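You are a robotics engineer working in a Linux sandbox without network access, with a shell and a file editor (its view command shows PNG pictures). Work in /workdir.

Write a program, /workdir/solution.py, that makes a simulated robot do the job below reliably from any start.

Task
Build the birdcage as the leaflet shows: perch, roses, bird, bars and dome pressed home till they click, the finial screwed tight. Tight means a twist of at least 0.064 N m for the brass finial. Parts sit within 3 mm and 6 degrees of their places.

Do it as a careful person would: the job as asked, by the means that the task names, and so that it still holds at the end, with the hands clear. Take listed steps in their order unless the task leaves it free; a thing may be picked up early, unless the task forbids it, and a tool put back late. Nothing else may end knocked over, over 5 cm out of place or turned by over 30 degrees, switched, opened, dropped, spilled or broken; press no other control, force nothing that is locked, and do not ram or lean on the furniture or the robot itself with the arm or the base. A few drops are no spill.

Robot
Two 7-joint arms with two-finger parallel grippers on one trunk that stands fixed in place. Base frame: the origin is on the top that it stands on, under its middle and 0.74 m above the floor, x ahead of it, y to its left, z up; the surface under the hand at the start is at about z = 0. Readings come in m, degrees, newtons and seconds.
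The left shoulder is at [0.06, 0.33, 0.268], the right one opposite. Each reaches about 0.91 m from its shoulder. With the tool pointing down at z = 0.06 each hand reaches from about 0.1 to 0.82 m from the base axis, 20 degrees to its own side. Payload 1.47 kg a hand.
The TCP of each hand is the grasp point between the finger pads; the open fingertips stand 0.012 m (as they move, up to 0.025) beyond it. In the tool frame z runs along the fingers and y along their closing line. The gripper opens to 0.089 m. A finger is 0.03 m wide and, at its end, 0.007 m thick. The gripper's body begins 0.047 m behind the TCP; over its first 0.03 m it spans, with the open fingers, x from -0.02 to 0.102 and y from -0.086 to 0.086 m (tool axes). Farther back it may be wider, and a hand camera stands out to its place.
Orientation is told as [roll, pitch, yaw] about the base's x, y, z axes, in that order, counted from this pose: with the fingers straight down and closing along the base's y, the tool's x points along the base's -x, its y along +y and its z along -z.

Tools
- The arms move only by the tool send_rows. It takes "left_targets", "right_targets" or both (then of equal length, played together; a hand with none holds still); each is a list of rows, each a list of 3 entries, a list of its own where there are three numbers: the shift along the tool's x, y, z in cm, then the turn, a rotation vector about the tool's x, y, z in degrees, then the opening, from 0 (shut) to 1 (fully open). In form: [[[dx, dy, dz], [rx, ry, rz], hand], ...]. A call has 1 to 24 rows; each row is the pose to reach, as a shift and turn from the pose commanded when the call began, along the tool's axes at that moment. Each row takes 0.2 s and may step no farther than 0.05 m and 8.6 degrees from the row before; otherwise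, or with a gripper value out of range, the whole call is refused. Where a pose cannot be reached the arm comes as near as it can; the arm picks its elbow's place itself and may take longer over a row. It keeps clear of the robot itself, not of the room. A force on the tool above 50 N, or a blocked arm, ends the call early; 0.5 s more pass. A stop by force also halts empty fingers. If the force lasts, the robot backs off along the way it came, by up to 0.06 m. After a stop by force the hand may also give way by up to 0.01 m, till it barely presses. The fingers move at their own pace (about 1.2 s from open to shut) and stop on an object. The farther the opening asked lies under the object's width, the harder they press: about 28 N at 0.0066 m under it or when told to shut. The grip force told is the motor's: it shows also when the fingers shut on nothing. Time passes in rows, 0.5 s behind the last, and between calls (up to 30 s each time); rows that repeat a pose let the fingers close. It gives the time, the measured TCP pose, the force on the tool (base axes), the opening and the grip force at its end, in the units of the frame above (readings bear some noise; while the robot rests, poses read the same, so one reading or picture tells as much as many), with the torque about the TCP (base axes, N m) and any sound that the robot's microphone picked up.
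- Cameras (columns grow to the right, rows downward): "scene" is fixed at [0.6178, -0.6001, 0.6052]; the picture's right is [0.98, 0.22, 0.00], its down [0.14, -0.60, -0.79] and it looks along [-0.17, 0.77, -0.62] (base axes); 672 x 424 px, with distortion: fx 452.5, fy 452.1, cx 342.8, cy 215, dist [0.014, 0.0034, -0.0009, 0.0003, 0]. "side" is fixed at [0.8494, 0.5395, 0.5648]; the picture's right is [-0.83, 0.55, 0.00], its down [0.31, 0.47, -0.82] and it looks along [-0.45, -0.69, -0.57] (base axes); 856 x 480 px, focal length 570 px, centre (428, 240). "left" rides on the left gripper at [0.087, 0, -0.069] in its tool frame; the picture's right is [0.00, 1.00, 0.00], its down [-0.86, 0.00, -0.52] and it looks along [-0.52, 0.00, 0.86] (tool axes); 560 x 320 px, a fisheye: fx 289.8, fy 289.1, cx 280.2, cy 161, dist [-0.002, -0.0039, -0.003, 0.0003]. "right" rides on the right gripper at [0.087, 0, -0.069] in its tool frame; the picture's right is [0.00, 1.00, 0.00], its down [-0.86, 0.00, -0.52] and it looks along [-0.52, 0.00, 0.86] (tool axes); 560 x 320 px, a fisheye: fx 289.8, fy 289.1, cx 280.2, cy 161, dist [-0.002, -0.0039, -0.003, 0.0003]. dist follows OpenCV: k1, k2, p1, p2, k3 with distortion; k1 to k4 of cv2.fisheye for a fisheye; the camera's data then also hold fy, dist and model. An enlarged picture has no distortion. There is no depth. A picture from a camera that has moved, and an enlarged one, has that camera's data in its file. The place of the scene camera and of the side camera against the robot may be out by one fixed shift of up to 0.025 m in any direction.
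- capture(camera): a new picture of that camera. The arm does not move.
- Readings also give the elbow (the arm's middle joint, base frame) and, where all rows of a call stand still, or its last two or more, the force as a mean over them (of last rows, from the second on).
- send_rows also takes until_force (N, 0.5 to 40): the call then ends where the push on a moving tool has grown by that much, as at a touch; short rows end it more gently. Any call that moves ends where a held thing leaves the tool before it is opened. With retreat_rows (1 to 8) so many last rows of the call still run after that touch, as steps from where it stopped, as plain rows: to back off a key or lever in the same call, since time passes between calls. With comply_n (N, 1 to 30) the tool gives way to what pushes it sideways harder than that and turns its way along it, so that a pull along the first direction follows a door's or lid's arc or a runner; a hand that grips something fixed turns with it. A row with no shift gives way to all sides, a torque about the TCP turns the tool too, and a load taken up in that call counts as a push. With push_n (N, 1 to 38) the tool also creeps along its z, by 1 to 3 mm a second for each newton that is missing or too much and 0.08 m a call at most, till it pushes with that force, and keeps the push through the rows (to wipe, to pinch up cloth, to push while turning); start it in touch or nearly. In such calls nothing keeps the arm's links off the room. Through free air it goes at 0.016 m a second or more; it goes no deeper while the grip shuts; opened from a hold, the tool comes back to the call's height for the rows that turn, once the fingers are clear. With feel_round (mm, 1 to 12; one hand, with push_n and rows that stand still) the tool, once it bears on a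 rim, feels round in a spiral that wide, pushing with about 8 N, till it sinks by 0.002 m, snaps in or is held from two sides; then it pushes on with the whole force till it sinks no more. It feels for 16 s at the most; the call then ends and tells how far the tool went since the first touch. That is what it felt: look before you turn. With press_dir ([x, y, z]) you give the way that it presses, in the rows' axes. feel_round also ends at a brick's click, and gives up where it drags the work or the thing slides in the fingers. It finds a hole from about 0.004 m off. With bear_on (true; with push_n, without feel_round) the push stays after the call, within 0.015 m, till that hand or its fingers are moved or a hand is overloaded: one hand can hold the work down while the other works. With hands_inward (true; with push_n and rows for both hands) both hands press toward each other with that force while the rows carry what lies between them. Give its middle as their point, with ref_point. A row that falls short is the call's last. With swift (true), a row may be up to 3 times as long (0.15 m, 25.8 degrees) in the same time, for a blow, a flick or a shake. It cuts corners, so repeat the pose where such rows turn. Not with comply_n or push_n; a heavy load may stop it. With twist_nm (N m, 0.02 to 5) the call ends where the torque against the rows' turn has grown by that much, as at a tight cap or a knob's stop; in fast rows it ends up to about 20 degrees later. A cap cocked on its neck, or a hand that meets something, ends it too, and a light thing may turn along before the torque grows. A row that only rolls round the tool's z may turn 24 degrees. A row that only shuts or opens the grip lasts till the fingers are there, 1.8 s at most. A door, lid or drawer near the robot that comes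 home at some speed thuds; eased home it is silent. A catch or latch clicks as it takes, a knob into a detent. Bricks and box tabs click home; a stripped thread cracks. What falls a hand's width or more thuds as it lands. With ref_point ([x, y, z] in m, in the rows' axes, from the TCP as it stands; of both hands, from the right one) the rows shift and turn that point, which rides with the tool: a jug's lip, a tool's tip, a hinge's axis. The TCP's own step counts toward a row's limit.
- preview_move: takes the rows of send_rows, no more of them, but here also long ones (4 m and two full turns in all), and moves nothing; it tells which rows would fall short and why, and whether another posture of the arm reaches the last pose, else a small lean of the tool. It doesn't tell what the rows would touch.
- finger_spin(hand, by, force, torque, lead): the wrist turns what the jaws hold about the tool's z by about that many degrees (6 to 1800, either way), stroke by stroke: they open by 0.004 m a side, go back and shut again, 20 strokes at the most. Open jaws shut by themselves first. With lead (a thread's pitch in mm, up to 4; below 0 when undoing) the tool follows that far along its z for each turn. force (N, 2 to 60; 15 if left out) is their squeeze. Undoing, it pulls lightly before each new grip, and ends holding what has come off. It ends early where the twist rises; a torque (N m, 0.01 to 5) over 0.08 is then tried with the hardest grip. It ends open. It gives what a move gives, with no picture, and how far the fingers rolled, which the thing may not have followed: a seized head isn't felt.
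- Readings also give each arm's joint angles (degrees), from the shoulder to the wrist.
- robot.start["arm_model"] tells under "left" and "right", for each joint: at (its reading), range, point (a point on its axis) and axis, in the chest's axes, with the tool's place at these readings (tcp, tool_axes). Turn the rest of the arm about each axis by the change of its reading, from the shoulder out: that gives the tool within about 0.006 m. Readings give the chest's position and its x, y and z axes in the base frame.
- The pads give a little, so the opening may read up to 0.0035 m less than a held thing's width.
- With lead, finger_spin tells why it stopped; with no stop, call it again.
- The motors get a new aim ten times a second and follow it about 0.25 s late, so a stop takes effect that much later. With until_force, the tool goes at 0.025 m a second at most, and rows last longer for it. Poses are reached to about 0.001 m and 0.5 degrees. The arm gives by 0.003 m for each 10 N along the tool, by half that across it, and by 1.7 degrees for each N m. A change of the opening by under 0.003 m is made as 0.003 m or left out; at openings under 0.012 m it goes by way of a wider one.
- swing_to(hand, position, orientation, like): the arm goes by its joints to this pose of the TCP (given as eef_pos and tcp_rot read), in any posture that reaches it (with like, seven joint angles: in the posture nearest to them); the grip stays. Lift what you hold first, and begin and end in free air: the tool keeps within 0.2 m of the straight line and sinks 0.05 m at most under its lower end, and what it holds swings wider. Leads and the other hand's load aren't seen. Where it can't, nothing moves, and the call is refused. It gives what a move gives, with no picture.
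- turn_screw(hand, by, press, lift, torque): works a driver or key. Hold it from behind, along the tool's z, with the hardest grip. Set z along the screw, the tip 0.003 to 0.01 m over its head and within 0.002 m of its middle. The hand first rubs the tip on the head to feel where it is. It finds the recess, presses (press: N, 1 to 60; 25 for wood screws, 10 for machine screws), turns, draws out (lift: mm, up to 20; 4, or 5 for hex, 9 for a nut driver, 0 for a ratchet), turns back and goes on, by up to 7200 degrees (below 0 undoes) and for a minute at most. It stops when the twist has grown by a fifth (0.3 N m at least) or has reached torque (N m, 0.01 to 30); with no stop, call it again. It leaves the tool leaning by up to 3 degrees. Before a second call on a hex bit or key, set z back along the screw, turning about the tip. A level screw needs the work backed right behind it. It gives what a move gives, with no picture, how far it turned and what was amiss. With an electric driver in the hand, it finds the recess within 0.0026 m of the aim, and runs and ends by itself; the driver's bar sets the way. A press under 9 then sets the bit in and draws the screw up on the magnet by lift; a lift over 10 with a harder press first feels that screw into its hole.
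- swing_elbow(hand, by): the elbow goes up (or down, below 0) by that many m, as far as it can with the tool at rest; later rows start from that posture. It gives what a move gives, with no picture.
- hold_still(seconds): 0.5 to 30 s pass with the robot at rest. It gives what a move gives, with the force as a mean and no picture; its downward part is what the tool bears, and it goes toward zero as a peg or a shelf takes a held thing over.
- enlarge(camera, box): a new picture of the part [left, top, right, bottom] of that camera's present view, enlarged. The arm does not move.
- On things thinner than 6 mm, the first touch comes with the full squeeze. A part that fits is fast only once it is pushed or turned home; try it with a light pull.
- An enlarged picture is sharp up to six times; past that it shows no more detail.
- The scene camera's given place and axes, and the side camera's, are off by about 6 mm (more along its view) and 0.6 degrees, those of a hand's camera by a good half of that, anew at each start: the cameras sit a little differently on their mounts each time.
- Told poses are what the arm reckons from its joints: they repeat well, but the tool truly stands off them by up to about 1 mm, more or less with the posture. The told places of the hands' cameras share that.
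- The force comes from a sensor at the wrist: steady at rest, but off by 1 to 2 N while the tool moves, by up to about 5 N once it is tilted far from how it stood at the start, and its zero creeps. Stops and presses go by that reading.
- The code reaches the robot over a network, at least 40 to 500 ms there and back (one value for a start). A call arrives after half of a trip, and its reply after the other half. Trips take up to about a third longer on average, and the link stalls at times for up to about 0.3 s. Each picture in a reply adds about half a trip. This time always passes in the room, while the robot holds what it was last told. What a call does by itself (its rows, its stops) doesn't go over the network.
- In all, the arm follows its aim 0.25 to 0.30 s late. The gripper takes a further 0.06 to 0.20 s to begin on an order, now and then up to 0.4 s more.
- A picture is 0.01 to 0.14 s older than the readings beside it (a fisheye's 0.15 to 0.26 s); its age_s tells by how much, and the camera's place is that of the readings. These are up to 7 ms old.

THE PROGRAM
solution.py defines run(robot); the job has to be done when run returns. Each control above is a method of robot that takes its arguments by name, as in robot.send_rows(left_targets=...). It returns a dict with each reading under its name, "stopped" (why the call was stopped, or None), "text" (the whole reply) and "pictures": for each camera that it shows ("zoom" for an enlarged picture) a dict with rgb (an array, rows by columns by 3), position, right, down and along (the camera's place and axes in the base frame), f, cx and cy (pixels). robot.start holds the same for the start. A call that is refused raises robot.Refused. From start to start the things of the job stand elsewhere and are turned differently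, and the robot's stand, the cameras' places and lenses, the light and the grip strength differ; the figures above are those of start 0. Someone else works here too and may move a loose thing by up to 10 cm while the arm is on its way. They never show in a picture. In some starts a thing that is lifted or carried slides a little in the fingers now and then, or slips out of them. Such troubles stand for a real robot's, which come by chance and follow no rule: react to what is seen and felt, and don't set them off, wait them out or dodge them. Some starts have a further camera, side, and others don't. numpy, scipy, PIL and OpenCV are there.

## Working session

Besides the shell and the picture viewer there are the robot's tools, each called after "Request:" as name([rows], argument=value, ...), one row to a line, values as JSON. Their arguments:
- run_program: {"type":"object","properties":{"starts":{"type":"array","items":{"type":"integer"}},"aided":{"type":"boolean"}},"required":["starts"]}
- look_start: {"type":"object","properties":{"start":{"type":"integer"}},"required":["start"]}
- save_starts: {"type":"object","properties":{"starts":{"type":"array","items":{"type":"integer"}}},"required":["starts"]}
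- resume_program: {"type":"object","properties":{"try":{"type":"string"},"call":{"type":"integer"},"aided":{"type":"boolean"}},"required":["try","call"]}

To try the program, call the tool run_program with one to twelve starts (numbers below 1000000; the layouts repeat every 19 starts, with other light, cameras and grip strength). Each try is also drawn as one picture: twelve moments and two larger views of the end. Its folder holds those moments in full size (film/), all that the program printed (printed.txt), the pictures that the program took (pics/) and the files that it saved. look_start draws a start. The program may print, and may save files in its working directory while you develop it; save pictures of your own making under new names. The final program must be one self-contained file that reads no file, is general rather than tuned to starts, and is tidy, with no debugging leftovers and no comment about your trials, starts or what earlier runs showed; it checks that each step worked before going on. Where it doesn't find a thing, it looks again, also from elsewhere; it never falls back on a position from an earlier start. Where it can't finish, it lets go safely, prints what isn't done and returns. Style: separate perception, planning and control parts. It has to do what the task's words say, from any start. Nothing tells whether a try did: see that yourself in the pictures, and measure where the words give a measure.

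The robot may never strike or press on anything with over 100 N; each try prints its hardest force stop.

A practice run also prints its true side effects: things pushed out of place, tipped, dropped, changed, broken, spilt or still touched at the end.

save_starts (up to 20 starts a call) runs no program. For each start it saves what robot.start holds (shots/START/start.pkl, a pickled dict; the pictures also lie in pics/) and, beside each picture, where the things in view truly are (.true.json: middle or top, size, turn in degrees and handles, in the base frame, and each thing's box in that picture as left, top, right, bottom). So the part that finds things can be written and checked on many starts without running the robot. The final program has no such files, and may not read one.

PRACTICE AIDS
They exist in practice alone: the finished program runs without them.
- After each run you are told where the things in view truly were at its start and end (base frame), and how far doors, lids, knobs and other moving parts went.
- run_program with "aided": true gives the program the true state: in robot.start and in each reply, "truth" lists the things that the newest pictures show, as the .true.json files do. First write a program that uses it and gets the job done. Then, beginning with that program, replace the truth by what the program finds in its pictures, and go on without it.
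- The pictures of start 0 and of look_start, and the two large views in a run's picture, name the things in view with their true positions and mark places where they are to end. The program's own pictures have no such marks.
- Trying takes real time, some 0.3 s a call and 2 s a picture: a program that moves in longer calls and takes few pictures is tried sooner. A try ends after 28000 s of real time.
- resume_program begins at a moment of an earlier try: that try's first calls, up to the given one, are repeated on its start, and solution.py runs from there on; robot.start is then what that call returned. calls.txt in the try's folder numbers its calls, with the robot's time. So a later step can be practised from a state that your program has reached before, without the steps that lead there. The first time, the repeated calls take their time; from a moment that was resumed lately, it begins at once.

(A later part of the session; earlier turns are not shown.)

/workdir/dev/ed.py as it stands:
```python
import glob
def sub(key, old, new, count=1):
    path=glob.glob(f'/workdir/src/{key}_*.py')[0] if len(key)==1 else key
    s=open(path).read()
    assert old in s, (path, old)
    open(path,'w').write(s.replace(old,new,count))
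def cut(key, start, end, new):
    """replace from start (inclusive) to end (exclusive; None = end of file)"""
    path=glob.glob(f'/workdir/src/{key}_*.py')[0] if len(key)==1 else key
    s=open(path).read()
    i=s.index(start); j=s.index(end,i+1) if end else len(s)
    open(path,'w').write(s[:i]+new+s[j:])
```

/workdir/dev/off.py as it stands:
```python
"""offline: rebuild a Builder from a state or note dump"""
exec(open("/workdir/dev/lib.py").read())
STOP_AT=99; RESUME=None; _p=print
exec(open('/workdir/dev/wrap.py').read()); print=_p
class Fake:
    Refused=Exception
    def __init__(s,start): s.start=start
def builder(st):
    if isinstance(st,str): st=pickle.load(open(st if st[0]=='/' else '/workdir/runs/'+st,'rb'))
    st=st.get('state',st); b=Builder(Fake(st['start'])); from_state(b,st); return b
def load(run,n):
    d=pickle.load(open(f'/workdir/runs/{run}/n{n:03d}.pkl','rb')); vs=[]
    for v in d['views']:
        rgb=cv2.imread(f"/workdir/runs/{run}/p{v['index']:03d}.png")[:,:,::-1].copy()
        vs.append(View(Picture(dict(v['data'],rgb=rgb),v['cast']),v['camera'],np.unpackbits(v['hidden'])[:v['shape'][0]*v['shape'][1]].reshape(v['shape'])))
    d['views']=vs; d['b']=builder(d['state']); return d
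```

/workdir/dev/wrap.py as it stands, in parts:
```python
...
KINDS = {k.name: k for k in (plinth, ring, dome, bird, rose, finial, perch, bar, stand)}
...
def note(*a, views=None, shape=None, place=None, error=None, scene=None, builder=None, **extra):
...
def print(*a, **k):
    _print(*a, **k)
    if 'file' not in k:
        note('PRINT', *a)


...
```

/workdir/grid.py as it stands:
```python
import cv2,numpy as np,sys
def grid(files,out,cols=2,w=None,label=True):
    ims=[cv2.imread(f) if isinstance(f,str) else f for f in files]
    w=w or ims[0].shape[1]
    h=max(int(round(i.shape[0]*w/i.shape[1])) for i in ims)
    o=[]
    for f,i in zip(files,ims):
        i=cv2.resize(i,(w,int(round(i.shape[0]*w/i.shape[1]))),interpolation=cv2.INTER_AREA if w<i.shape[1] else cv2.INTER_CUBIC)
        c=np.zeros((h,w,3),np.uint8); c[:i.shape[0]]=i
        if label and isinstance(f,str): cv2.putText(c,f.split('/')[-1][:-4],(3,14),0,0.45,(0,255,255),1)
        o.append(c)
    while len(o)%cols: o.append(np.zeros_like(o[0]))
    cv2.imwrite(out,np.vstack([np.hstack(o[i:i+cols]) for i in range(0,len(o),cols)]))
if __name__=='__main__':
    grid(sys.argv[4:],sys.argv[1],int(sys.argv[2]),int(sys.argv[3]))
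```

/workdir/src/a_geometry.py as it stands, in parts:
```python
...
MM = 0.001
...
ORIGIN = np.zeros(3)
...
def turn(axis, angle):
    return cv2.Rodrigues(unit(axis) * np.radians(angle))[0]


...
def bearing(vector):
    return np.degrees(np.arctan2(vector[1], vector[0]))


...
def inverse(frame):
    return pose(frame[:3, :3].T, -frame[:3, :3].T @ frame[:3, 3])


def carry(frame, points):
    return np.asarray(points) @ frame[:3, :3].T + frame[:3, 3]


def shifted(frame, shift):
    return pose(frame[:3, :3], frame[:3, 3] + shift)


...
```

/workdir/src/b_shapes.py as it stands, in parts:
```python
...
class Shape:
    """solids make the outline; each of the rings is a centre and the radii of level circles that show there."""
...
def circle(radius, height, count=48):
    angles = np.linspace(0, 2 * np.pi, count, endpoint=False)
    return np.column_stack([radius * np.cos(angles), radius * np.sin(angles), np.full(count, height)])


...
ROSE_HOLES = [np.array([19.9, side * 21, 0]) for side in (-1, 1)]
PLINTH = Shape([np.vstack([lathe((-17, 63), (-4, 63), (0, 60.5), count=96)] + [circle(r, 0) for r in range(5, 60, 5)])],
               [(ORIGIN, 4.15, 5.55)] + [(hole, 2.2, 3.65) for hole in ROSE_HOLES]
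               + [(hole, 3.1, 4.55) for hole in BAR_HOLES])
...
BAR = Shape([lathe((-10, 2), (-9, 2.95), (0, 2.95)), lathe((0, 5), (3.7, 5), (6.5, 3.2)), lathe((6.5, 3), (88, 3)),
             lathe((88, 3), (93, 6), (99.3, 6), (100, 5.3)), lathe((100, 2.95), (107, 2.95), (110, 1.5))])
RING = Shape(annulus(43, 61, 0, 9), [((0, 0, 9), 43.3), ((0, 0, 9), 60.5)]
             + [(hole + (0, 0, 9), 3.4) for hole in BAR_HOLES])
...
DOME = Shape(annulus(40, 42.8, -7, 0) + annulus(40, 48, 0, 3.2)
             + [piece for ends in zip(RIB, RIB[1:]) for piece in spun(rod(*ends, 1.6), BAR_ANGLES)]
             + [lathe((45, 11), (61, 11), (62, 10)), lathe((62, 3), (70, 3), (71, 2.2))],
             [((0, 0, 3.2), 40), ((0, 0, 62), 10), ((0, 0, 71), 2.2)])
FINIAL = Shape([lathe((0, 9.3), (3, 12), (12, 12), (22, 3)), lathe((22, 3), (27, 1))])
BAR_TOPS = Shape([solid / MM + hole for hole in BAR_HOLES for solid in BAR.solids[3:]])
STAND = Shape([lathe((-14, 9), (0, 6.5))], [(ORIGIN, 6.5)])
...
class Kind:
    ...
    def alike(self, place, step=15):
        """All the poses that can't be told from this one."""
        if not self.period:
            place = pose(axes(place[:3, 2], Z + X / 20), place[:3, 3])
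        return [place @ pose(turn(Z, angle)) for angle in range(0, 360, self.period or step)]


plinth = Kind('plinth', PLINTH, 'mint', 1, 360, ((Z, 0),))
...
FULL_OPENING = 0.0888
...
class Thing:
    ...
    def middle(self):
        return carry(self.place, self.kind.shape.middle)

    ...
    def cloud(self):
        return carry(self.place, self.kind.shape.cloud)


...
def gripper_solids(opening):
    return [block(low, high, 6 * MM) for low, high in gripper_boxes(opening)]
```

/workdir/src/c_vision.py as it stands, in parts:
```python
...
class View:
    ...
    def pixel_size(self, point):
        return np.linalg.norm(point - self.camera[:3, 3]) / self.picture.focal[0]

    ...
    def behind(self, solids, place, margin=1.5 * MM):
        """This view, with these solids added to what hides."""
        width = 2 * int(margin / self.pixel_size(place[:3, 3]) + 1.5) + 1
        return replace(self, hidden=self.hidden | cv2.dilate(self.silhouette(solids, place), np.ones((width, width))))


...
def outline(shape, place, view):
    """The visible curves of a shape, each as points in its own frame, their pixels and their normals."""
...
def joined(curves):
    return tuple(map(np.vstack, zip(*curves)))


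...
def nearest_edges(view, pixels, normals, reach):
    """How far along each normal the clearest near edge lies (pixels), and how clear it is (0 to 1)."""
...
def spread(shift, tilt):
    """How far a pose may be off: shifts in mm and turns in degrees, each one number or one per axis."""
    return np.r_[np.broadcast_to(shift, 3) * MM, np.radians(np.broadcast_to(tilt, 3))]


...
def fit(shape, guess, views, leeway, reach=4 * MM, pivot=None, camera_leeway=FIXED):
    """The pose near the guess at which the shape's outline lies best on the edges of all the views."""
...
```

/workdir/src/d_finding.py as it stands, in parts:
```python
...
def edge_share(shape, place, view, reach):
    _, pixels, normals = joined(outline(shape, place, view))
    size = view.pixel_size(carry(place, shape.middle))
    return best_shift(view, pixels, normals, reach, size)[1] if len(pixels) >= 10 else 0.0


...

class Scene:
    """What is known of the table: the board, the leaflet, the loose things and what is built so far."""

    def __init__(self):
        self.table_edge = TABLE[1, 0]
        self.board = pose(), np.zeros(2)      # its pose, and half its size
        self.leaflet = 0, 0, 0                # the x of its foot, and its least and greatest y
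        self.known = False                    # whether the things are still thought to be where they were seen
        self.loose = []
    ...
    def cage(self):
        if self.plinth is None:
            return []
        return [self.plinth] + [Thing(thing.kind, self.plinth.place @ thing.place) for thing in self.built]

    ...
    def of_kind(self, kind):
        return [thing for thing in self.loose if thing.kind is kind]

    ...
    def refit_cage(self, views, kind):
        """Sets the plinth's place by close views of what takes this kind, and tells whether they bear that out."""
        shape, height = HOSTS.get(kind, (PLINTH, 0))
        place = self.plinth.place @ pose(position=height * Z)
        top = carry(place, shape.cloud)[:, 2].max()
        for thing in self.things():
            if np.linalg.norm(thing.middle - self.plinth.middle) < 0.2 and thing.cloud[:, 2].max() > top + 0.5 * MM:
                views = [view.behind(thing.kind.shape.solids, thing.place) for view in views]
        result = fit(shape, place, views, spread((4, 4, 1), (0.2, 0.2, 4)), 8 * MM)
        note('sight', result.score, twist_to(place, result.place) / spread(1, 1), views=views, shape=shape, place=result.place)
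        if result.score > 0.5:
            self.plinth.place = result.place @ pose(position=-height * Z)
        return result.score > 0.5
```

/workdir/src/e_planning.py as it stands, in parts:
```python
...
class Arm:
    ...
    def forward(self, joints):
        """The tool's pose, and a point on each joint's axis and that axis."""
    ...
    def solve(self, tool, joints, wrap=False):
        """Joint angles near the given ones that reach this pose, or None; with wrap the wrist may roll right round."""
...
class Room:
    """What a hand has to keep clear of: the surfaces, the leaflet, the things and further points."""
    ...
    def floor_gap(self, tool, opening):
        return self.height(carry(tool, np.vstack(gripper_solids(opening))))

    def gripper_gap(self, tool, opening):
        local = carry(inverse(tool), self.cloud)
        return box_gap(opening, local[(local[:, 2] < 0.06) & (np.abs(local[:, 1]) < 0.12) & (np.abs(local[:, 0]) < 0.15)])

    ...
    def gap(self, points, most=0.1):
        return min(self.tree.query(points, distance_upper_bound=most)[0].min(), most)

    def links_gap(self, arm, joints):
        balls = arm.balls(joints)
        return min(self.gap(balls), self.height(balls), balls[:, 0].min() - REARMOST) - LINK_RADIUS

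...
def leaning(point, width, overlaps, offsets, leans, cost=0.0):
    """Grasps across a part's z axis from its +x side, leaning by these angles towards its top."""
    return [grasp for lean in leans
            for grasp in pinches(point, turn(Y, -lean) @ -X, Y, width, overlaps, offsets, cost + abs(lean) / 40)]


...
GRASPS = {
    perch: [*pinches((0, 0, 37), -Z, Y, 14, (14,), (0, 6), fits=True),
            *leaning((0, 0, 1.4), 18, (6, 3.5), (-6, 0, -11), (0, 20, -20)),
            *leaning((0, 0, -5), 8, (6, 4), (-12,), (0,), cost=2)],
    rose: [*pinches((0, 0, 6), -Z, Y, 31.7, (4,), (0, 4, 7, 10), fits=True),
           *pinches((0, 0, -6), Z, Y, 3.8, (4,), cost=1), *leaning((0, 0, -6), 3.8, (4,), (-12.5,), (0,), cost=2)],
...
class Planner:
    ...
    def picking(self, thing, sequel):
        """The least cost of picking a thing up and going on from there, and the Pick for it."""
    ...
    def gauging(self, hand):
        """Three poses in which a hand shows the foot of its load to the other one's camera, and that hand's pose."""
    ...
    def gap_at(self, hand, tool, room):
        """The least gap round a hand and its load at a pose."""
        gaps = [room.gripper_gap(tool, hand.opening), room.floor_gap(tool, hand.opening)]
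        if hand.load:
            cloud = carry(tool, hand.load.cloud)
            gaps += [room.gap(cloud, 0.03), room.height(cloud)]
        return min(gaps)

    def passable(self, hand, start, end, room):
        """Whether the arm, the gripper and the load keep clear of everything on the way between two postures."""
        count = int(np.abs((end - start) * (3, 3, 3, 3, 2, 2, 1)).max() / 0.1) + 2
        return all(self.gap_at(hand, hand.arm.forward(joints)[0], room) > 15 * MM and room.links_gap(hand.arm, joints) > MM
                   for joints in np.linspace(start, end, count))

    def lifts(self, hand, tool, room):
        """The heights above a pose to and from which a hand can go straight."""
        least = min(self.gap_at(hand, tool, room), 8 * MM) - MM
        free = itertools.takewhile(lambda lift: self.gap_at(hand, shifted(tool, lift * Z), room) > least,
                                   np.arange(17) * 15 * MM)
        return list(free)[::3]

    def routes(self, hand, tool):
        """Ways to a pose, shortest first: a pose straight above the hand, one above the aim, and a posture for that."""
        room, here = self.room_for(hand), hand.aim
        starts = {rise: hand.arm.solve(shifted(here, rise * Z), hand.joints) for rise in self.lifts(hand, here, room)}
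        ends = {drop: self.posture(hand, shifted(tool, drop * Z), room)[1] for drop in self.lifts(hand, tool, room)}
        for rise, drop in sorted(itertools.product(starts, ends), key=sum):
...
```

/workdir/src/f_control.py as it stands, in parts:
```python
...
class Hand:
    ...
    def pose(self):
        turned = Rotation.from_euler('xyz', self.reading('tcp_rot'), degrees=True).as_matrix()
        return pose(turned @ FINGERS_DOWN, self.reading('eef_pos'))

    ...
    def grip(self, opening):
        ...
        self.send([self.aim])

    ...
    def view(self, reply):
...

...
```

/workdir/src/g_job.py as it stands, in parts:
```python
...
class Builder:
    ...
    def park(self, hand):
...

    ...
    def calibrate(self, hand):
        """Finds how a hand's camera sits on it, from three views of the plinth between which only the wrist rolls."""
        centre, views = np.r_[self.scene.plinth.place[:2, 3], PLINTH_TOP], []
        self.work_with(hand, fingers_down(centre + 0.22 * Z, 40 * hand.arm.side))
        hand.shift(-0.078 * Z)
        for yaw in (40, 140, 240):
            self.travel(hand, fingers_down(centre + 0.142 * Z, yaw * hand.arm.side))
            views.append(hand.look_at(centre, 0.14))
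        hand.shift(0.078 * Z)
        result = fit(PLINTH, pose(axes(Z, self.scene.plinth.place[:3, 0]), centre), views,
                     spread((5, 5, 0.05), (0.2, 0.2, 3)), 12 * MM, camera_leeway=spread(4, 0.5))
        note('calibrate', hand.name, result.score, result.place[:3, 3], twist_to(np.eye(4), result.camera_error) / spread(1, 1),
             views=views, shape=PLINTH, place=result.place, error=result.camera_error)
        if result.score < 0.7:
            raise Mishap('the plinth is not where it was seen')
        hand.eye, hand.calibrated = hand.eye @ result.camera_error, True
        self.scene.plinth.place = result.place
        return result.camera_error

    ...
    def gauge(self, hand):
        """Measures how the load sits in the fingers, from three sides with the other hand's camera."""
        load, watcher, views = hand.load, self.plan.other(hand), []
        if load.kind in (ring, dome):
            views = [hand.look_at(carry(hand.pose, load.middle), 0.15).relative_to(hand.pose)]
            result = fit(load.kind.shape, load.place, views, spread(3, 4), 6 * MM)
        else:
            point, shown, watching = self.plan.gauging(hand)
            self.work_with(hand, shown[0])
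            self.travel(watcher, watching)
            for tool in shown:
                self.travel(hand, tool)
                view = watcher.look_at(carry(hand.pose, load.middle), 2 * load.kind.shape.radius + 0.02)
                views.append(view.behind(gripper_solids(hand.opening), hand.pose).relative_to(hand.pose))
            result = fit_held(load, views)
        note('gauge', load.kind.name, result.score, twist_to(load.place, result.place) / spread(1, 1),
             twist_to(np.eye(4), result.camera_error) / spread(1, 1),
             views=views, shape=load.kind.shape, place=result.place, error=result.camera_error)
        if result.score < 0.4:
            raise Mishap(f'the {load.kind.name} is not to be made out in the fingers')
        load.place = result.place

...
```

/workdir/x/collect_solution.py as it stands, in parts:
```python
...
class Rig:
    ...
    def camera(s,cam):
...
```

```bash
cd /workdir && sed -i 's/^awk -v a=\(.*\) \&\& \$4!="route"/awk -v a=\1 \&\& $4!="route" \&\& $0 !~ \/changed by as much\//' L && python3 grid.py v/a.png 2 700 runs/023_start0/n012_sight.jpg $(ls runs/023_start18/n*_sight.jpg | tail -1) $(ls runs/023_start10/n*_gauge.jpg | tail -1) $(ls runs/023_start18/n*_gauge.jpg | tail -1); ./L 023_start18 | grep -v ' press ' | grep -A14 -E 'step 12 ring 0' | cut -c1-140;  ./L 023_start18 | grep -B3 -A8 'left the tool' | cut -c1-150; ./L 023_start10 | grep -E 'calibrate|sight|step|gauge' | cut -c1-130
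```

```text
 774 1373.7 84 step 12 ring 0
 778 1381.0 85 inspect ring True 0.4539 [ 0.4755 -0.2045 0.024 ] [ 0.0006 -0.003 1. ] [061]
 778 1381.0 85 pick right 1 True [ 0.4758 -0.154 0.0457] [-0.0006 0.003 -1. ] 0.0318
 782 1387.0 85 inspect ring True 0.4539 [ 0.4755 -0.2046 0.0242] [-0.0019 -0.0024 1. ] [062]
 786 1395.1 85 grasp 0 0.0187 28.1 [ 0.1 0.2 -0.3]
 789 1398.3 85 gauge ring 0.87277466 [ 0.27 0.57 1.1 -0.14 -0.64 0.66] [0. 0. 0. 0. 0. 0.] [063]
 797 1410.9 86 sight 0.6116403 [ 0.1425 0.2504 -0.9513 -0.0895 -0.0636 -0.3869] [064]
 797 1410.9 86 ready
 799 1416.1 86 peck [0. 0. 0.] 6.38 [0.3 0. 0.4] [0.05 0.13 3.56]
 807 1426.7 86 pressed False [ 0.1969 -0.1851 0.7198]
 809 1430.0 86 step 13 dome 0
 814 1437.8 86 inspect dome True 0.6396 [0.4239 0.1683 0.0515] [-0.0107 0.0054 0.9999] [065]
 814 1437.8 86 pick left 0 True [0.4234 0.1685 0.0954] [ 0.0107 -0.0054 -0.9999] 0.034
 818 1442.8 86 inspect dome True 0.6396 [0.4238 0.1683 0.0518] [-0.0083 0.0049 1. ] [066]
 822 1451.0 86 grasp 0 0.0211 27.6 [ 0.3 -0.4 0.2]
 602 1069.2 62 pick right 1 True [ 0.3459 -0.2154 0.1362] [-0.0192 -0.0012 -0.9998] 0.024
 606 1077.7 63 inspect bar True 0.6518 [ 0.3448 -0.2154 0.0752] [0.0195 0.0005 0.9998] [049]
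 610 1085.7 63 grasp 0 0.012 27.9 [0.1 0.5 0.5]
 620 1107.0 63 swing_to stopped (right hand): the held thing left the tool; the commanded pose is now the measured one [] 
 620 1107.0 63 PRINT Fitting the bar: the bar slipped out of the fingers.
 620 1107.0 64 step 10 bar 1
 652 1142.7 66 rim 0.7889977 [-1.37 -0.2 0.02 0. 0. -0. ]
 652 1142.7 76 survey [050]
 652 1142.7 76 step 10 bar surveyed
 657 1165.2 77 inspect bar True 0.7295 [0.345 0.2144 0.0752] [0.002 0.0011 1. ] [051]
 657 1165.2 77 pick left 1 True [0.3451 0.2145 0.1362] [-0.002 -0.0011 -1. ] 0.024
 661 1174.2 78 inspect bar True 0.7295 [0.3436 0.2144 0.0754] [0.0073 0.0013 1. ] [052]
 0 0.0 0 step 0 perch 0
 43 42.3 7 calibrate right 0.99076474 [ 0.3798 -0.0002 0.028 ] [ 2.63 -0.7 0.21 -0.21 -0.17 0.06] [001]
 55 61.9 7 calibrate left 0.9804016 [ 0.3799 -0. 0.028 ] [ 1.06 4.04 -4.77 -0.08 -0.07 -0.07] [002]
 55 61.9 22 step 0 perch surveyed
 92 150.7 35 gauge perch 0.72691166 [ 1.22 0. -2.05 -0.01 0.45 0.44] [-0.0156 -0.0339 0.0132 0.0001 -0.0001 -0. ] [007]
 99 161.2 35 sight 0.98691356 [ 0.0559 -0.2783 0.0257 -0.0184 0.0701 0.4292] [008]
 117 183.2 35 step 1 rose 0
 142 226.5 38 gauge rose 0.97927207 [ 0.4681 -0.2852 0.1131 0.7317 0.6055 0.0499] [ 0.0005 -0.0001 0.0324 0. 0. 0. ] [011]
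 150 238.1 39 sight 0.9831251 [-0.0652 -0.2267 0.0887 -0.0057 -0.165 -0.5684] [012]
 160 251.2 39 step 2 rose 0
 161 253.7 40 step 2 rose 1
 192 274.8 55 step 2 rose surveyed
 217 328.9 57 gauge rose 0.96968544 [-0.6 1.02 0.41 0.08 -0.69 -0.13] [-0.0006 0.0003 0.0255 0.0001 -0. 0. ] [016]
 225 340.9 58 sight 0.982121 [0.2877 0.1205 0.02 0.0416 0.0656 0.0888] [017]
 235 354.5 58 step 3 bird 0
 273 418.8 61 gauge bird 0.9022657 [ 0.4381 0.2426 -0.2903 -0.1175 0.4489 -0.6577] [-0.0087 -0.0043 0.0106 0. -0. 0. ] [021]
 280 429.4 62 sight 0.9867314 [ 0.3378 0.1615 -0.291 0.1049 0.0507 -0.0861] [022]
 298 451.7 62 step 4 bar 0
 322 487.6 64 gauge bar 0.73228866 [ 0.53 0.07 -2.52 -0.11 0.13 0.1 ] [ 0.0493 0.008 0.018 -0. 0.0002 -0. ] [025]
 329 499.6 64 sight 0.99013585 [-0.0405 -0.2733 0.4071 0.0171 -0.0077 -0.0927] [026]
 348 522.5 64 step 5 bar 0
 373 565.5 66 gauge bar 0.7544949 [ 0.8848 -0.2476 -0.9009 0.0405 0.2498 -0.2636] [ 0.007 0.0072 0.0053 -0. 0. 0. ] [029]
 380 577.1 66 sight 0.987493 [ 0.4121 -0.2305 -0.4826 -0.2191 -0.0193 0.5288] [030]
 398 599.5 66 step 6 bar 0
 423 640.6 68 gauge bar 0.26911378 [0.94 0.76 1.34 0.17 1.09 0.01] [-0.0954 -0.0046 0.0063 0. -0.0004 0. ] [033]
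 423 640.6 69 step 6 bar 1
 434 661.8 70 gauge bar 0.13943233 [ 0.83 3.11 -6.72 -2.28 4.65 0.05] [-0.0012 -0.0047 0.0008 0. -0. 0. ] [034]
 434 661.8 70 step 6 bar 2
 445 683.3 71 gauge bar 0.06689429 [-7.8 1.23 -7.36 -0.84 -2.96 -0.01] [-0.0004 -0.0592 0.0035 0.0002 -0. -0. ] [035]
 445 683.3 71 step 6 bar 3
 456 704.6 72 gauge bar 0.108594306 [-2.93 4. -7.27 -2.89 -1.37 -0.01] [-0.0085 -0.0014 0.0009 0. -0. 0. ] [036]
```

View /workdir/v/a.png

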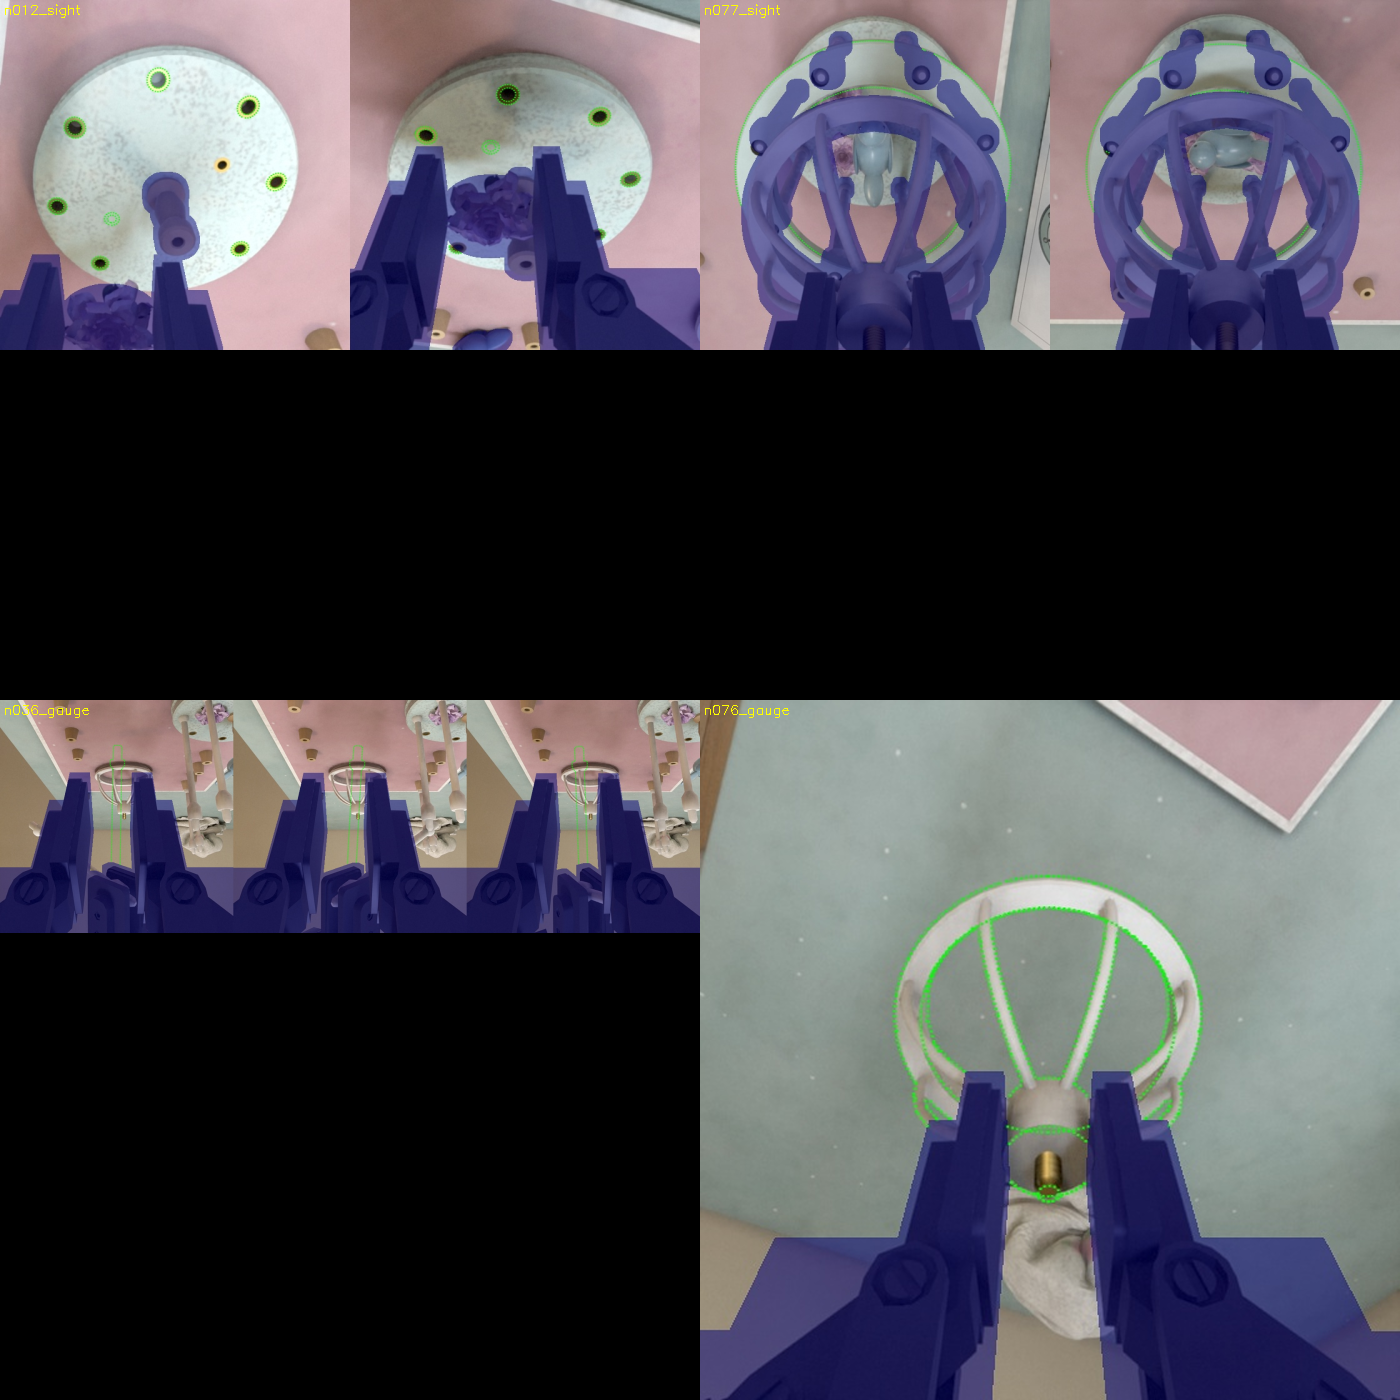

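```bash
cd /workdir && awk '$1>=398 && $1<=423' runs/023_start10/log.txt | tr -s ' ' | cut -c1-190; python3 grid.py v/a.png 1 1500 runs/023_start10/n033_gauge.jpg;  ./L 023_start18 | grep -E 'sight' | tail -4 | cut -c1-120; awk '$1>=610 && $1<=620' runs/023_start18/log.txt | tr -s ' ' | cut -c1-190; grep -A16 'survey \[050' runs/023_start18/log.txt | grep bar
```

```text
 398 599.5 66 step 6 bar 0
 399 601.3 67 route right [0.4011 0.0477 0.1822] [ 0.42 -0.42 0.3 ] [ 0.42 -0.42 0.3 ] [ 37. -29. -41. 125. -19. 79. -56.]
 400 603.4 67 route left [0.42 0.42 0.3 ] [0.3445 0.1248 0.2449] [0.3445 0.1248 0.2449] [ 56. -25. -18. 137. -8. 67. -137.]
 403 606.9 67 inspect bar True 0.7251 [0.3457 0.1247 0.0747] [-0.0023 -0.0001 1. ] [031]
 403 606.9 67 pick left 1 True [0.3455 0.1247 0.1356] [ 0.0023 0.0001 -1. ] 0.024
 404 608.4 67 route left [0.3445 0.1248 0.2449] [0.3454 0.1247 0.1806] [0.3454 0.1247 0.1806] [ 55. -21. -19. 145. -8. 55. 43.]
 407 613.9 67 inspect bar True 0.7251 [0.3451 0.1248 0.0759] [-0.0044 -0.0001 1. ] [032]
 411 620.4 67 grasp 0 0.012 27.5 [0.6 0. 0.3]
 412 622.1 68 route left [0.3447 0.1248 0.2718] [ 0.47 -0.0309 0.1954] [ 0.47 -0.0309 0.1954] [ 54. 8. -20. 118. 34. 44. -128.]
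 414 627.9 68 route right [ 0.42 -0.42 0.3 ] [ 0.4723 -0.151 0.1669] [ 0.4723 -0.151 0.1669] [ 54. -3. -43. 135. 43. 49. 71.]
 415 631.3 68 route left [ 0.47 -0.0309 0.1954] [ 0.47 -0.0309 0.1954] [ 0.47 -0.0309 0.1954] [ 54. 8. -20. 118. 34. 44. -128.]
 417 632.4 68 route left [ 0.47 -0.0309 0.1954] [ 0.47 -0.0309 0.1954] [ 0.47 -0.0309 0.1954] [ 55. 8. -20. 118. 34. 44. -28.]
 420 636.5 68 route left [ 0.47 -0.0309 0.1954] [ 0.47 -0.0309 0.1954] [ 0.47 -0.0309 0.1954] [ 54. 8. -20. 118. 34. 44. 72.]
 423 640.6 68 gauge bar 0.26911378 [0.94 0.76 1.34 0.17 1.09 0.01] [-0.0954 -0.0046 0.0063 0. -0.0004 0. ] [033]
 423 640.6 68 PRINT Fitting the bar: the bar is not to be made out in the fingers.
 423 640.6 69 step 6 bar 1
 423 640.6 69 route right [ 0.4723 -0.151 0.1669] [ 0.42 -0.42 0.3 ] [ 0.42 -0.42 0.3 ] [ 37. -29. -41. 125. -19. 79. -56.]
 832 1470.3 87 sight 0.4408635 [-0.9 0.18 -3.32 0.09 0.06 -0.12] [068]
 872 1528.2 96 sight 0.4376468 [-0.2795 0.347 -0.4915 0.117 -0.0003 0.3212] [071]
 912 1581.9 104 sight 0.49621212 [ 0.4916 -0.6992 -0.6441 0.0927 -0.004 -0.5745] [074]
 952 1635.3 112 sight 0.425362 [ 0.6557 -0.4905 0.9654 0.0197 0.1066 -0.4556] [077]
 610 1085.7 63 grasp 0 0.012 27.9 [0.1 0.5 0.5]
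 611 1087.5 63 route right [ 0.3469 -0.2154 0.1811] [0.47 0.0309 0.2852] [0.47 0.0309 0.1952] [ 54. 3. -21. 110. 26. 56. -119.]
 613 1093.9 63 route left [0.42 0.419 0.3 ] [0.4709 0.1527 0.1645] [0.4709 0.1527 0.1645] [ 54. -3. -43. 135. 44. 49. 71.]
 614 1097.5 63 route right [0.47 0.0309 0.1952] [0.47 0.0309 0.1952] [0.47 0.0309 0.1952] [ 54. 8. -20. 118. 34. 44. -128.]
 616 1098.9 63 route right [0.47 0.0309 0.1952] [0.47 0.0309 0.1952] [0.47 0.0309 0.1952] [ 55. 8. -20. 118. 34. 44. -28.]
 619 1103.9 63 route right [0.47 0.0309 0.1952] [0.47 0.0309 0.1952] [0.47 0.0309 0.1952] [ 54. 8. -20. 118. 34. 44. 72.]
 620 1107.0 63 swing_to stopped (right hand): the held thing left the tool; the commanded pose is now the measured one [] 
 620 1107.0 63 PRINT Fitting the bar: the bar slipped out of the fingers.
 620 1107.0 64 step 10 bar 1
 620 1107.0 64 route right [0.4703 0.0315 0.1948] [ 0.42 -0.421 0.3 ] [ 0.42 -0.421 0.3 ] [ 36. -29. -41. 125. -19. 79. -56.]
        bar 0.00 [426.1  18.8  77.9] [ 0. -0.  1.]
        bar 0.00 [398.1  47.   77.9] [ 0. -0.  1.]
        bar 0.00 [358.3  47.1  78. ] [ 0. -0.  1.]
        bar 0.00 [330.1  19.1  77.9] [ 0. -0.  1.]
        bar 0.00 [329.9 -20.7  77.9] [ 0. -0.  1.]
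        bar 0.00 [358.  -49.   77.8] [ 0. -0.  1.]
        bar 0.86 [486.8   7.9  17.6] [ 0.49 -0.87 -0.01]
        bar 0.69 [344.3 214.3  75.1] [0. 0. 1.]
```

View /workdir/v/a.png

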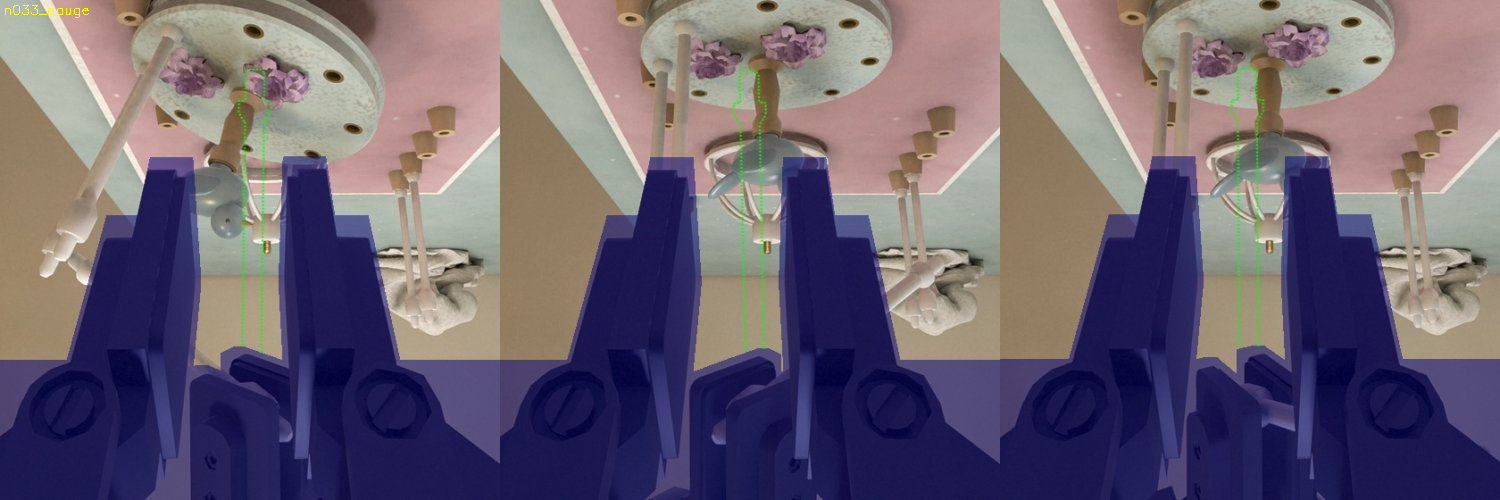

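```bash
cd /workdir/dev && cat > t14.py <<'E'
exec(open("/workdir/dev/off.py").read())
d=load('023_start10',32); b=d['b']; h=b.hands[0]
d2=load('023_start10',33); b2=d2['b']; h2=b2.hands[0]
print(h2.load.place.round(4)); 
for t in b2.scene.cage(): print(t.kind.name,t.middle.round(3))
q0=h.arm.solve(shifted(h.pose,(0.2718-h.pose[2,3])*Z),h.joints); print(np.degrees(q0).round())
q1=np.radians([54,8,-20,118,34,44,-128])
room=Room(b2.scene)
for q in np.linspace(q0,q1,13):
    T=h.arm.forward(q)[0]; c=carry(T,h2.load.cloud)
    print(T[:3,3].round(3),carry(T@h2.load.place,-0.01*Z).round(3),round(room.gap(c)*1000,1))
E
python3 t14.py; python3 - <<'E'
import json,glob
for t in json.load(open(sorted(glob.glob('/workdir/shots/0/pics/*scene.true.json'))[0])):
    if 'board' in str(t): print(t)
E
sed -n 410,414p ../runs/023_start10/calls.txt
```

```text
[[ 1.     -0.0004 -0.0027  0.0003]
 [-0.0004 -1.      0.0003 -0.    ]
 [-0.0027 -0.0003 -1.      0.1113]
 [ 0.      0.      0.      1.    ]]
plinth [ 0.381 -0.001  0.019]
perch [ 0.381 -0.001  0.043]
rose [ 0.401 -0.022  0.03 ]
rose [0.401 0.02  0.03 ]
bird [0.381 0.002 0.08 ]
bar [0.429 0.019 0.078]
bar [0.401 0.047 0.078]
[ 51. -25. -13. 133.  -6.  71.  41.]
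[0.345 0.125 0.272] [0.345 0.124 0.151] 85.9
[0.351 0.107 0.268] [0.349 0.101 0.146] 69.2
[0.359 0.09  0.263] [0.354 0.079 0.143] 50.0
[0.367 0.074 0.259] [0.361 0.058 0.139] 34.4
[0.376 0.059 0.254] [0.369 0.037 0.135] 25.7
[0.386 0.045 0.249] [0.378 0.018 0.131] 27.4
[0.397 0.031 0.244] [ 0.389 -0.001  0.127] 29.2
[0.409 0.018 0.238] [ 0.401 -0.018  0.122] 27.2
[0.421 0.007 0.231] [ 0.414 -0.033  0.117] 36.2
[ 0.434 -0.004  0.224] [ 0.429 -0.047  0.111] 48.2
[ 0.448 -0.013  0.217] [ 0.444 -0.06   0.105] 58.5
[ 0.462 -0.021  0.209] [ 0.461 -0.071  0.098] 69.1
[ 0.476 -0.028  0.2  ] [ 0.478 -0.08   0.09 ] 75.3
410 619.0 s send_rows
411 620.4 s send_rows
412 622.1 s send_rows
413 623.9 s send_rows
414 627.9 s swing_to
```

```bash
cd /workdir/dev && cat > t15.py <<'E'
exec(open("/workdir/dev/off.py").read())
import sys,collections
b=builder(sys.argv[1]); kind=KINDS[sys.argv[2]]
for t in b.scene.of_kind(kind):
    print(t.middle.round(4),t.place[:3,2].round(2))
    room=Room(b.scene,[t]); best=[]
    for place,(i,g) in itertools.product(kind.alike(t.place),enumerate(GRASPS[kind])):
        tool=place@g.tool
        if tool[2,2]<-0.3:
            o=round(g.width+5*MM,4)
            best.append((min(room.floor_gap(tool,o),room.floor_gap(tool,g.width)),room.gripper_gap(tool,o),i,tool[2,2]))
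    best.sort(key=lambda r:-min(r[:2]))
    for r in best[:5]: print(np.array(r[:2])*1000,r[2:])
    t0=time.time(); print(b.plan.picking(t,lambda h,g:0)[0],time.time()-t0)
E
python3 t15.py 023_start2/state_0055.pkl perch; python3 t15.py 023_start10/state_0160.pkl rose; grep -E '^ +rose' ../runs/023_start10/log.txt; cd ..; python3 - <<'E'
import cv2
im=cv2.imread('runs/023_start2/n003_survey.jpg'); print(im.shape)
cv2.imwrite('v/a.png',cv2.resize(im[im.shape[0]//2:,im.shape[1]//3:2*im.shape[1]//3][60:260,100:460],None,fx=2.5,fy=2.5))
E
```

```text
[ 0.5306 -0.1141  0.0208] [-0.51 -0.86 -0.06]
[3.3267 0.    ] (4, np.float64(-0.9971232594225421))
[3.3267 0.    ] (5, np.float64(-0.9971232594225421))
[2.9521 0.    ] (6, np.float64(-0.9971232594225421))
[2.9521 0.    ] (7, np.float64(-0.9971232594225421))
[3.6389 0.    ] (8, np.float64(-0.9971232594225421))
inf 1.9169893264770508
[0.5436 0.2131 0.0202] [-0.6  -0.2   0.78]
[1.463 0.   ] (6, np.float64(-0.7772781769003275))
[1.463 0.   ] (7, np.float64(-0.7772781769003275))
[1.3143 0.    ] (2, np.float64(-0.7772781769003275))
[1.3143 0.    ] (3, np.float64(-0.7772781769003275))
[3.2012 0.    ] (4, np.float64(-0.7772781769003275))
inf 1.0699458122253418
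        rose 0.59 [549.2 114.7  22. ] [-0. -0.  1.]
        rose 0.41 [543.6 213.1  20.2] [-0.6  -0.2   0.78]
        rose 0.00 [399.7 -21.8  30.2] [-0.  0.  1.]
        rose 0.63 [541. 212.  22.] [0. 0. 1.]
(640, 1680, 3)
```

View /workdir/v/a.png

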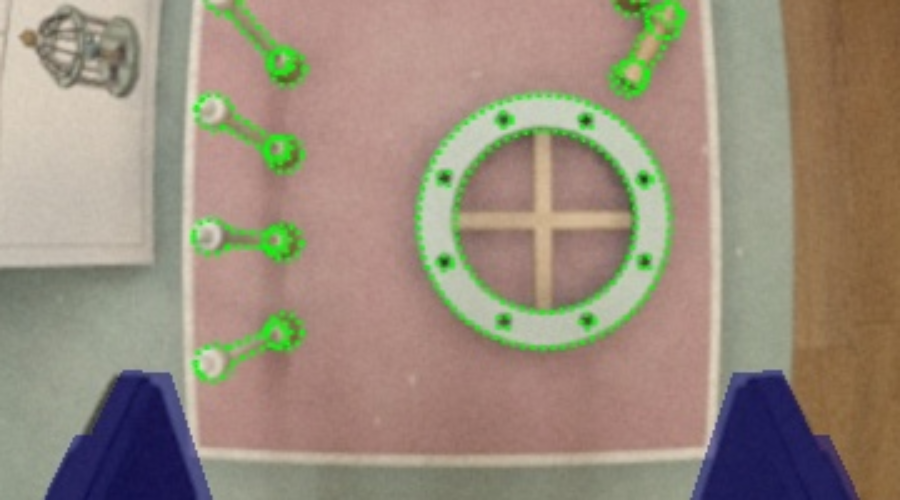

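```bash
cd /workdir/dev && cat > t16.py <<'E'
exec(open("/workdir/dev/off.py").read())
ims=[]
for n in (77,64):
    d=load('023_start18',n); b=d['b']; sh=RING if n==77 else BAR_TOPS
    v=d['views'][0]; im=v.picture.rgb[:,:,::-1].copy()
    pts,px,nm=joined(outline(sh,d['place'],v)); off,cl=nearest_edges(v,px,nm,2.0)
    for u,o,c in zip(px,off,cl):
        cv2.circle(im,tuple(np.round(u*16).astype(int)),10,(0,200,0) if abs(o)<1.5 and c>0.5 else (0,0,255) if c>0.5 else (255,0,0),-1,cv2.LINE_AA,4)
    ims.append(im); print(im.shape,v.pixel_size(d['place'][:3,3]))
cv2.imwrite('../v/a.png',np.hstack(ims))
E
python3 t16.py
```

```text
(560, 560, 3) 0.0002905446191141023
(560, 560, 3) 0.0004998802740016632
```

View /workdir/v/a.png

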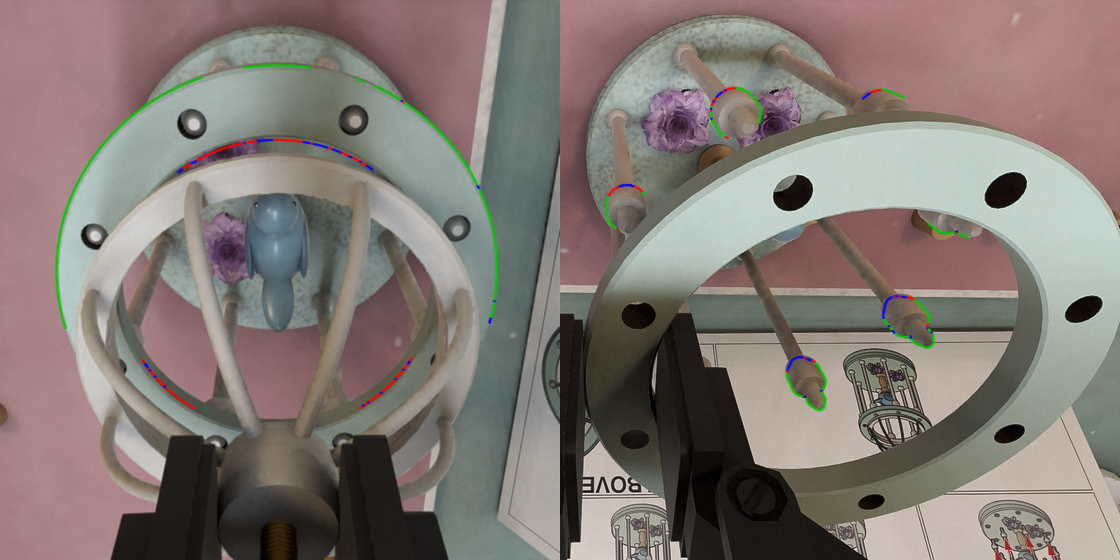

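```bash
cd /workdir && PYTHONPATH=dev python3 - <<'E'
from ed import *
sub('b','for solid in BAR.solids[3:]])','for solid in BAR.solids[2:]])')
sub('d','thing.cloud[:, 2].max() > top + 0.5 * MM','thing.cloud[:, 2].max() > top + 3 * MM')
# plinth yaw
sub('g','''        note('calibrate', hand.name''','''        views = [replace(view, camera=view.camera @ result.camera_error) for view in views]
        self.scene.plinth.place = plinth_turned(result.place, views)
        note('calibrate', hand.name''')
sub('g','''             views=views, shape=PLINTH, place=result.place, error=result.camera_error)''','''             views=views, shape=PLINTH, place=self.scene.plinth.place)''')
sub('g','''        self.scene.plinth.place = result.place
        return result.camera_error''','''        return result.camera_error''')
sub('d','''class Scene:''','''def plinth_turned(place, views):
    """Of the eight poses in which the plinth has its bar holes in the same spots, the one that suits the roses' holes."""
    holes = Shape(PLINTH.solids, [(hole, 2.2, 3.65) for hole in ROSE_HOLES] * 3)
    return max((place @ pose(turn(Z, angle)) for angle in range(0, 360, 45)),
               key=lambda turned: sum(edge_share(holes, turned, view, 0) for view in views))


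class Scene:''')
# swings
cut('e','''    def passable(''','''    def lifts(''','''    def passable(self, hand, start, end, room):
        """Whether the arm, the gripper and the load keep clear of everything on a swing between two postures.

        The tool may go as even turns of the joints take it, in a straight line, or anywhere between the two.
        """
        count = int(np.abs((end - start) * (3, 3, 3, 3, 2, 2, 1)).max() / 0.1) + 2
        first, last = (hand.arm.forward(joints)[0][:3, 3] for joints in (start, end))
        for joints, straight in zip(np.linspace(start, end, count), np.linspace(first, last, count)):
            tool = hand.arm.forward(joints)[0]
            aside = straight - tool[:3, 3]
            shifts = np.linspace(ORIGIN, aside, int(np.linalg.norm(aside) / 0.02 + 1.8))
            margin = 15 * MM + 0.1 * min(np.linalg.norm(straight - first), np.linalg.norm(straight - last), 0.1)
            if room.links_gap(hand.arm, joints) < MM or any(self.gap_at(hand, shifted(tool, shift), room) < margin
                                                            for shift in shifts):
                return False
        return True

''')
sub('g','''            point, shown, watching = self.plan.gauging(hand)''','''            self.park(watcher)
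            watcher.grip(FULL_OPENING)
            point, shown, watching = self.plan.gauging(hand)''')
sub('e','''            *leaning((0, 0, -5), 8, (6, 4), (-12,), (0,), cost=2)],''','''            *leaning((0, 0, -5), 8, (6, 4), (-12,), (0,), cost=2), *leaning((0, 0, 37), 14, (5, 3), (-11, -5, 3, 11), (0,), cost=3)],''')
E
cd dev; cat > t16.py <<'E'
exec(open("/workdir/dev/off.py").read())
for n in (68,71,74,77):
    d=load('023_start18',n); b=d['b']; h=[h for h in b.hands if h.load][0]; vs=[]
    for v in d['views']:
        T=v.camera@inverse(h.eye); v=replace(v,hidden=np.zeros_like(v.hidden)).behind(gripper_solids(h.opening)[:8],T,0.5*MM).behind(DOME.solids,T@h.load.place); vs.append(v)
    r=fit(RING,b.scene.plinth.place@pose(position=0.1*Z),vs,spread((4,4,1),(0.2,0.2,4)),8*MM); print(r.score,r.place[:3,3],bearing(r.place[:3,0]))
    for (c,rad) in RING.rings[:2]:
        sh=Shape(RING.solids,[(c/MM,rad[0]/MM)]*5)
        for v in vs:
            p,px,nm=joined(outline(sh,r.place,v)); o,cl=nearest_edges(v,px,nm,3.0); print('   ',rad,np.percentile(o[cl>0.5],(10,50,90))*v.pixel_size(r.place[:3,3])*1000,end='')
        print()
for run in ('023_start0','023_start7','023_start2'):
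    d=load(run,1); vs=[replace(v,camera=v.camera@d['error']) for v in d['views']]
    print(bearing(d['place'][:3,0]),bearing(plinth_turned(d['place'],vs)[:3,0]))
E
python3 t16.py; python3 t15.py 023_start2/state_0055.pkl perch
```

```text
0.39174753 [ 0.3784 -0.0007  0.1242] 1.5386092540330916
[ 0.5306 -0.1141  0.0208] [-0.51 -0.86 -0.06]
[4.0283 1.1882] (54, np.float64(-0.9971232594225421))
[4.0283 1.1882] (55, np.float64(-0.9971232594225421))
[4.4029 1.1882] (52, np.float64(-0.9971232594225421))
[4.4029 1.1882] (53, np.float64(-0.9971232594225421))
[3.5289 1.1882] (56, np.float64(-0.9971232594225421))
16.98207917164108 0.7081725597381592Traceback (most recent call last):
  File "/workdir/dev/t16.py", line 10, in <module>
    p,px,nm=joined(outline(sh,r.place,v)); o,cl=nearest_edges(v,px,nm,3.0); print('   ',rad,np.percentile(o[cl>0.5],(10,50,90))*v.pixel_size(r.place[:3,3])*1000,end='')
                                                ~~~~~~~~~~~~~^^^^^^^^^^^^^
  File "/workdir/src/c_vision.py", line 211, in nearest_edges
    left, middle, right = (sampled(view.picture.smooth, across + side * sideways) for side in (-1.5, 0, 1.5))
    ^^^^^^^^^^^^^^^^^^^
  File "/workdir/src/c_vision.py", line 211, in <genexpr>
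    left, middle, right = (sampled(view.picture.smooth, across + side * sideways) for side in (-1.5, 0, 1.5))
                           ~~~~~~~^^^^^^^^^^^^^^^^^^^^^^^^^^^^^^^^^^^^^^^^^^^^^^^
  File "/workdir/src/c_vision.py", line 140, in sampled
    return cv2.remap(image, pixels.astype(np.float32), None, cv2.INTER_LINEAR, borderMode=cv2.BORDER_REPLICATE)
           ~~~~~~~~~^^^^^^^^^^^^^^^^^^^^^^^^^^^^^^^^^^^^^^^^^^^^^^^^^^^^^^^^^^^^^^^^^^^^^^^^^^^^^^^^^^^^^^^^^^^
cv2.error: OpenCV(4.12.0) /io/opencv/modules/imgproc/src/imgwarp.cpp:1703: error: (-215:Assertion failed) !_map1.empty() in function 'remap'
```

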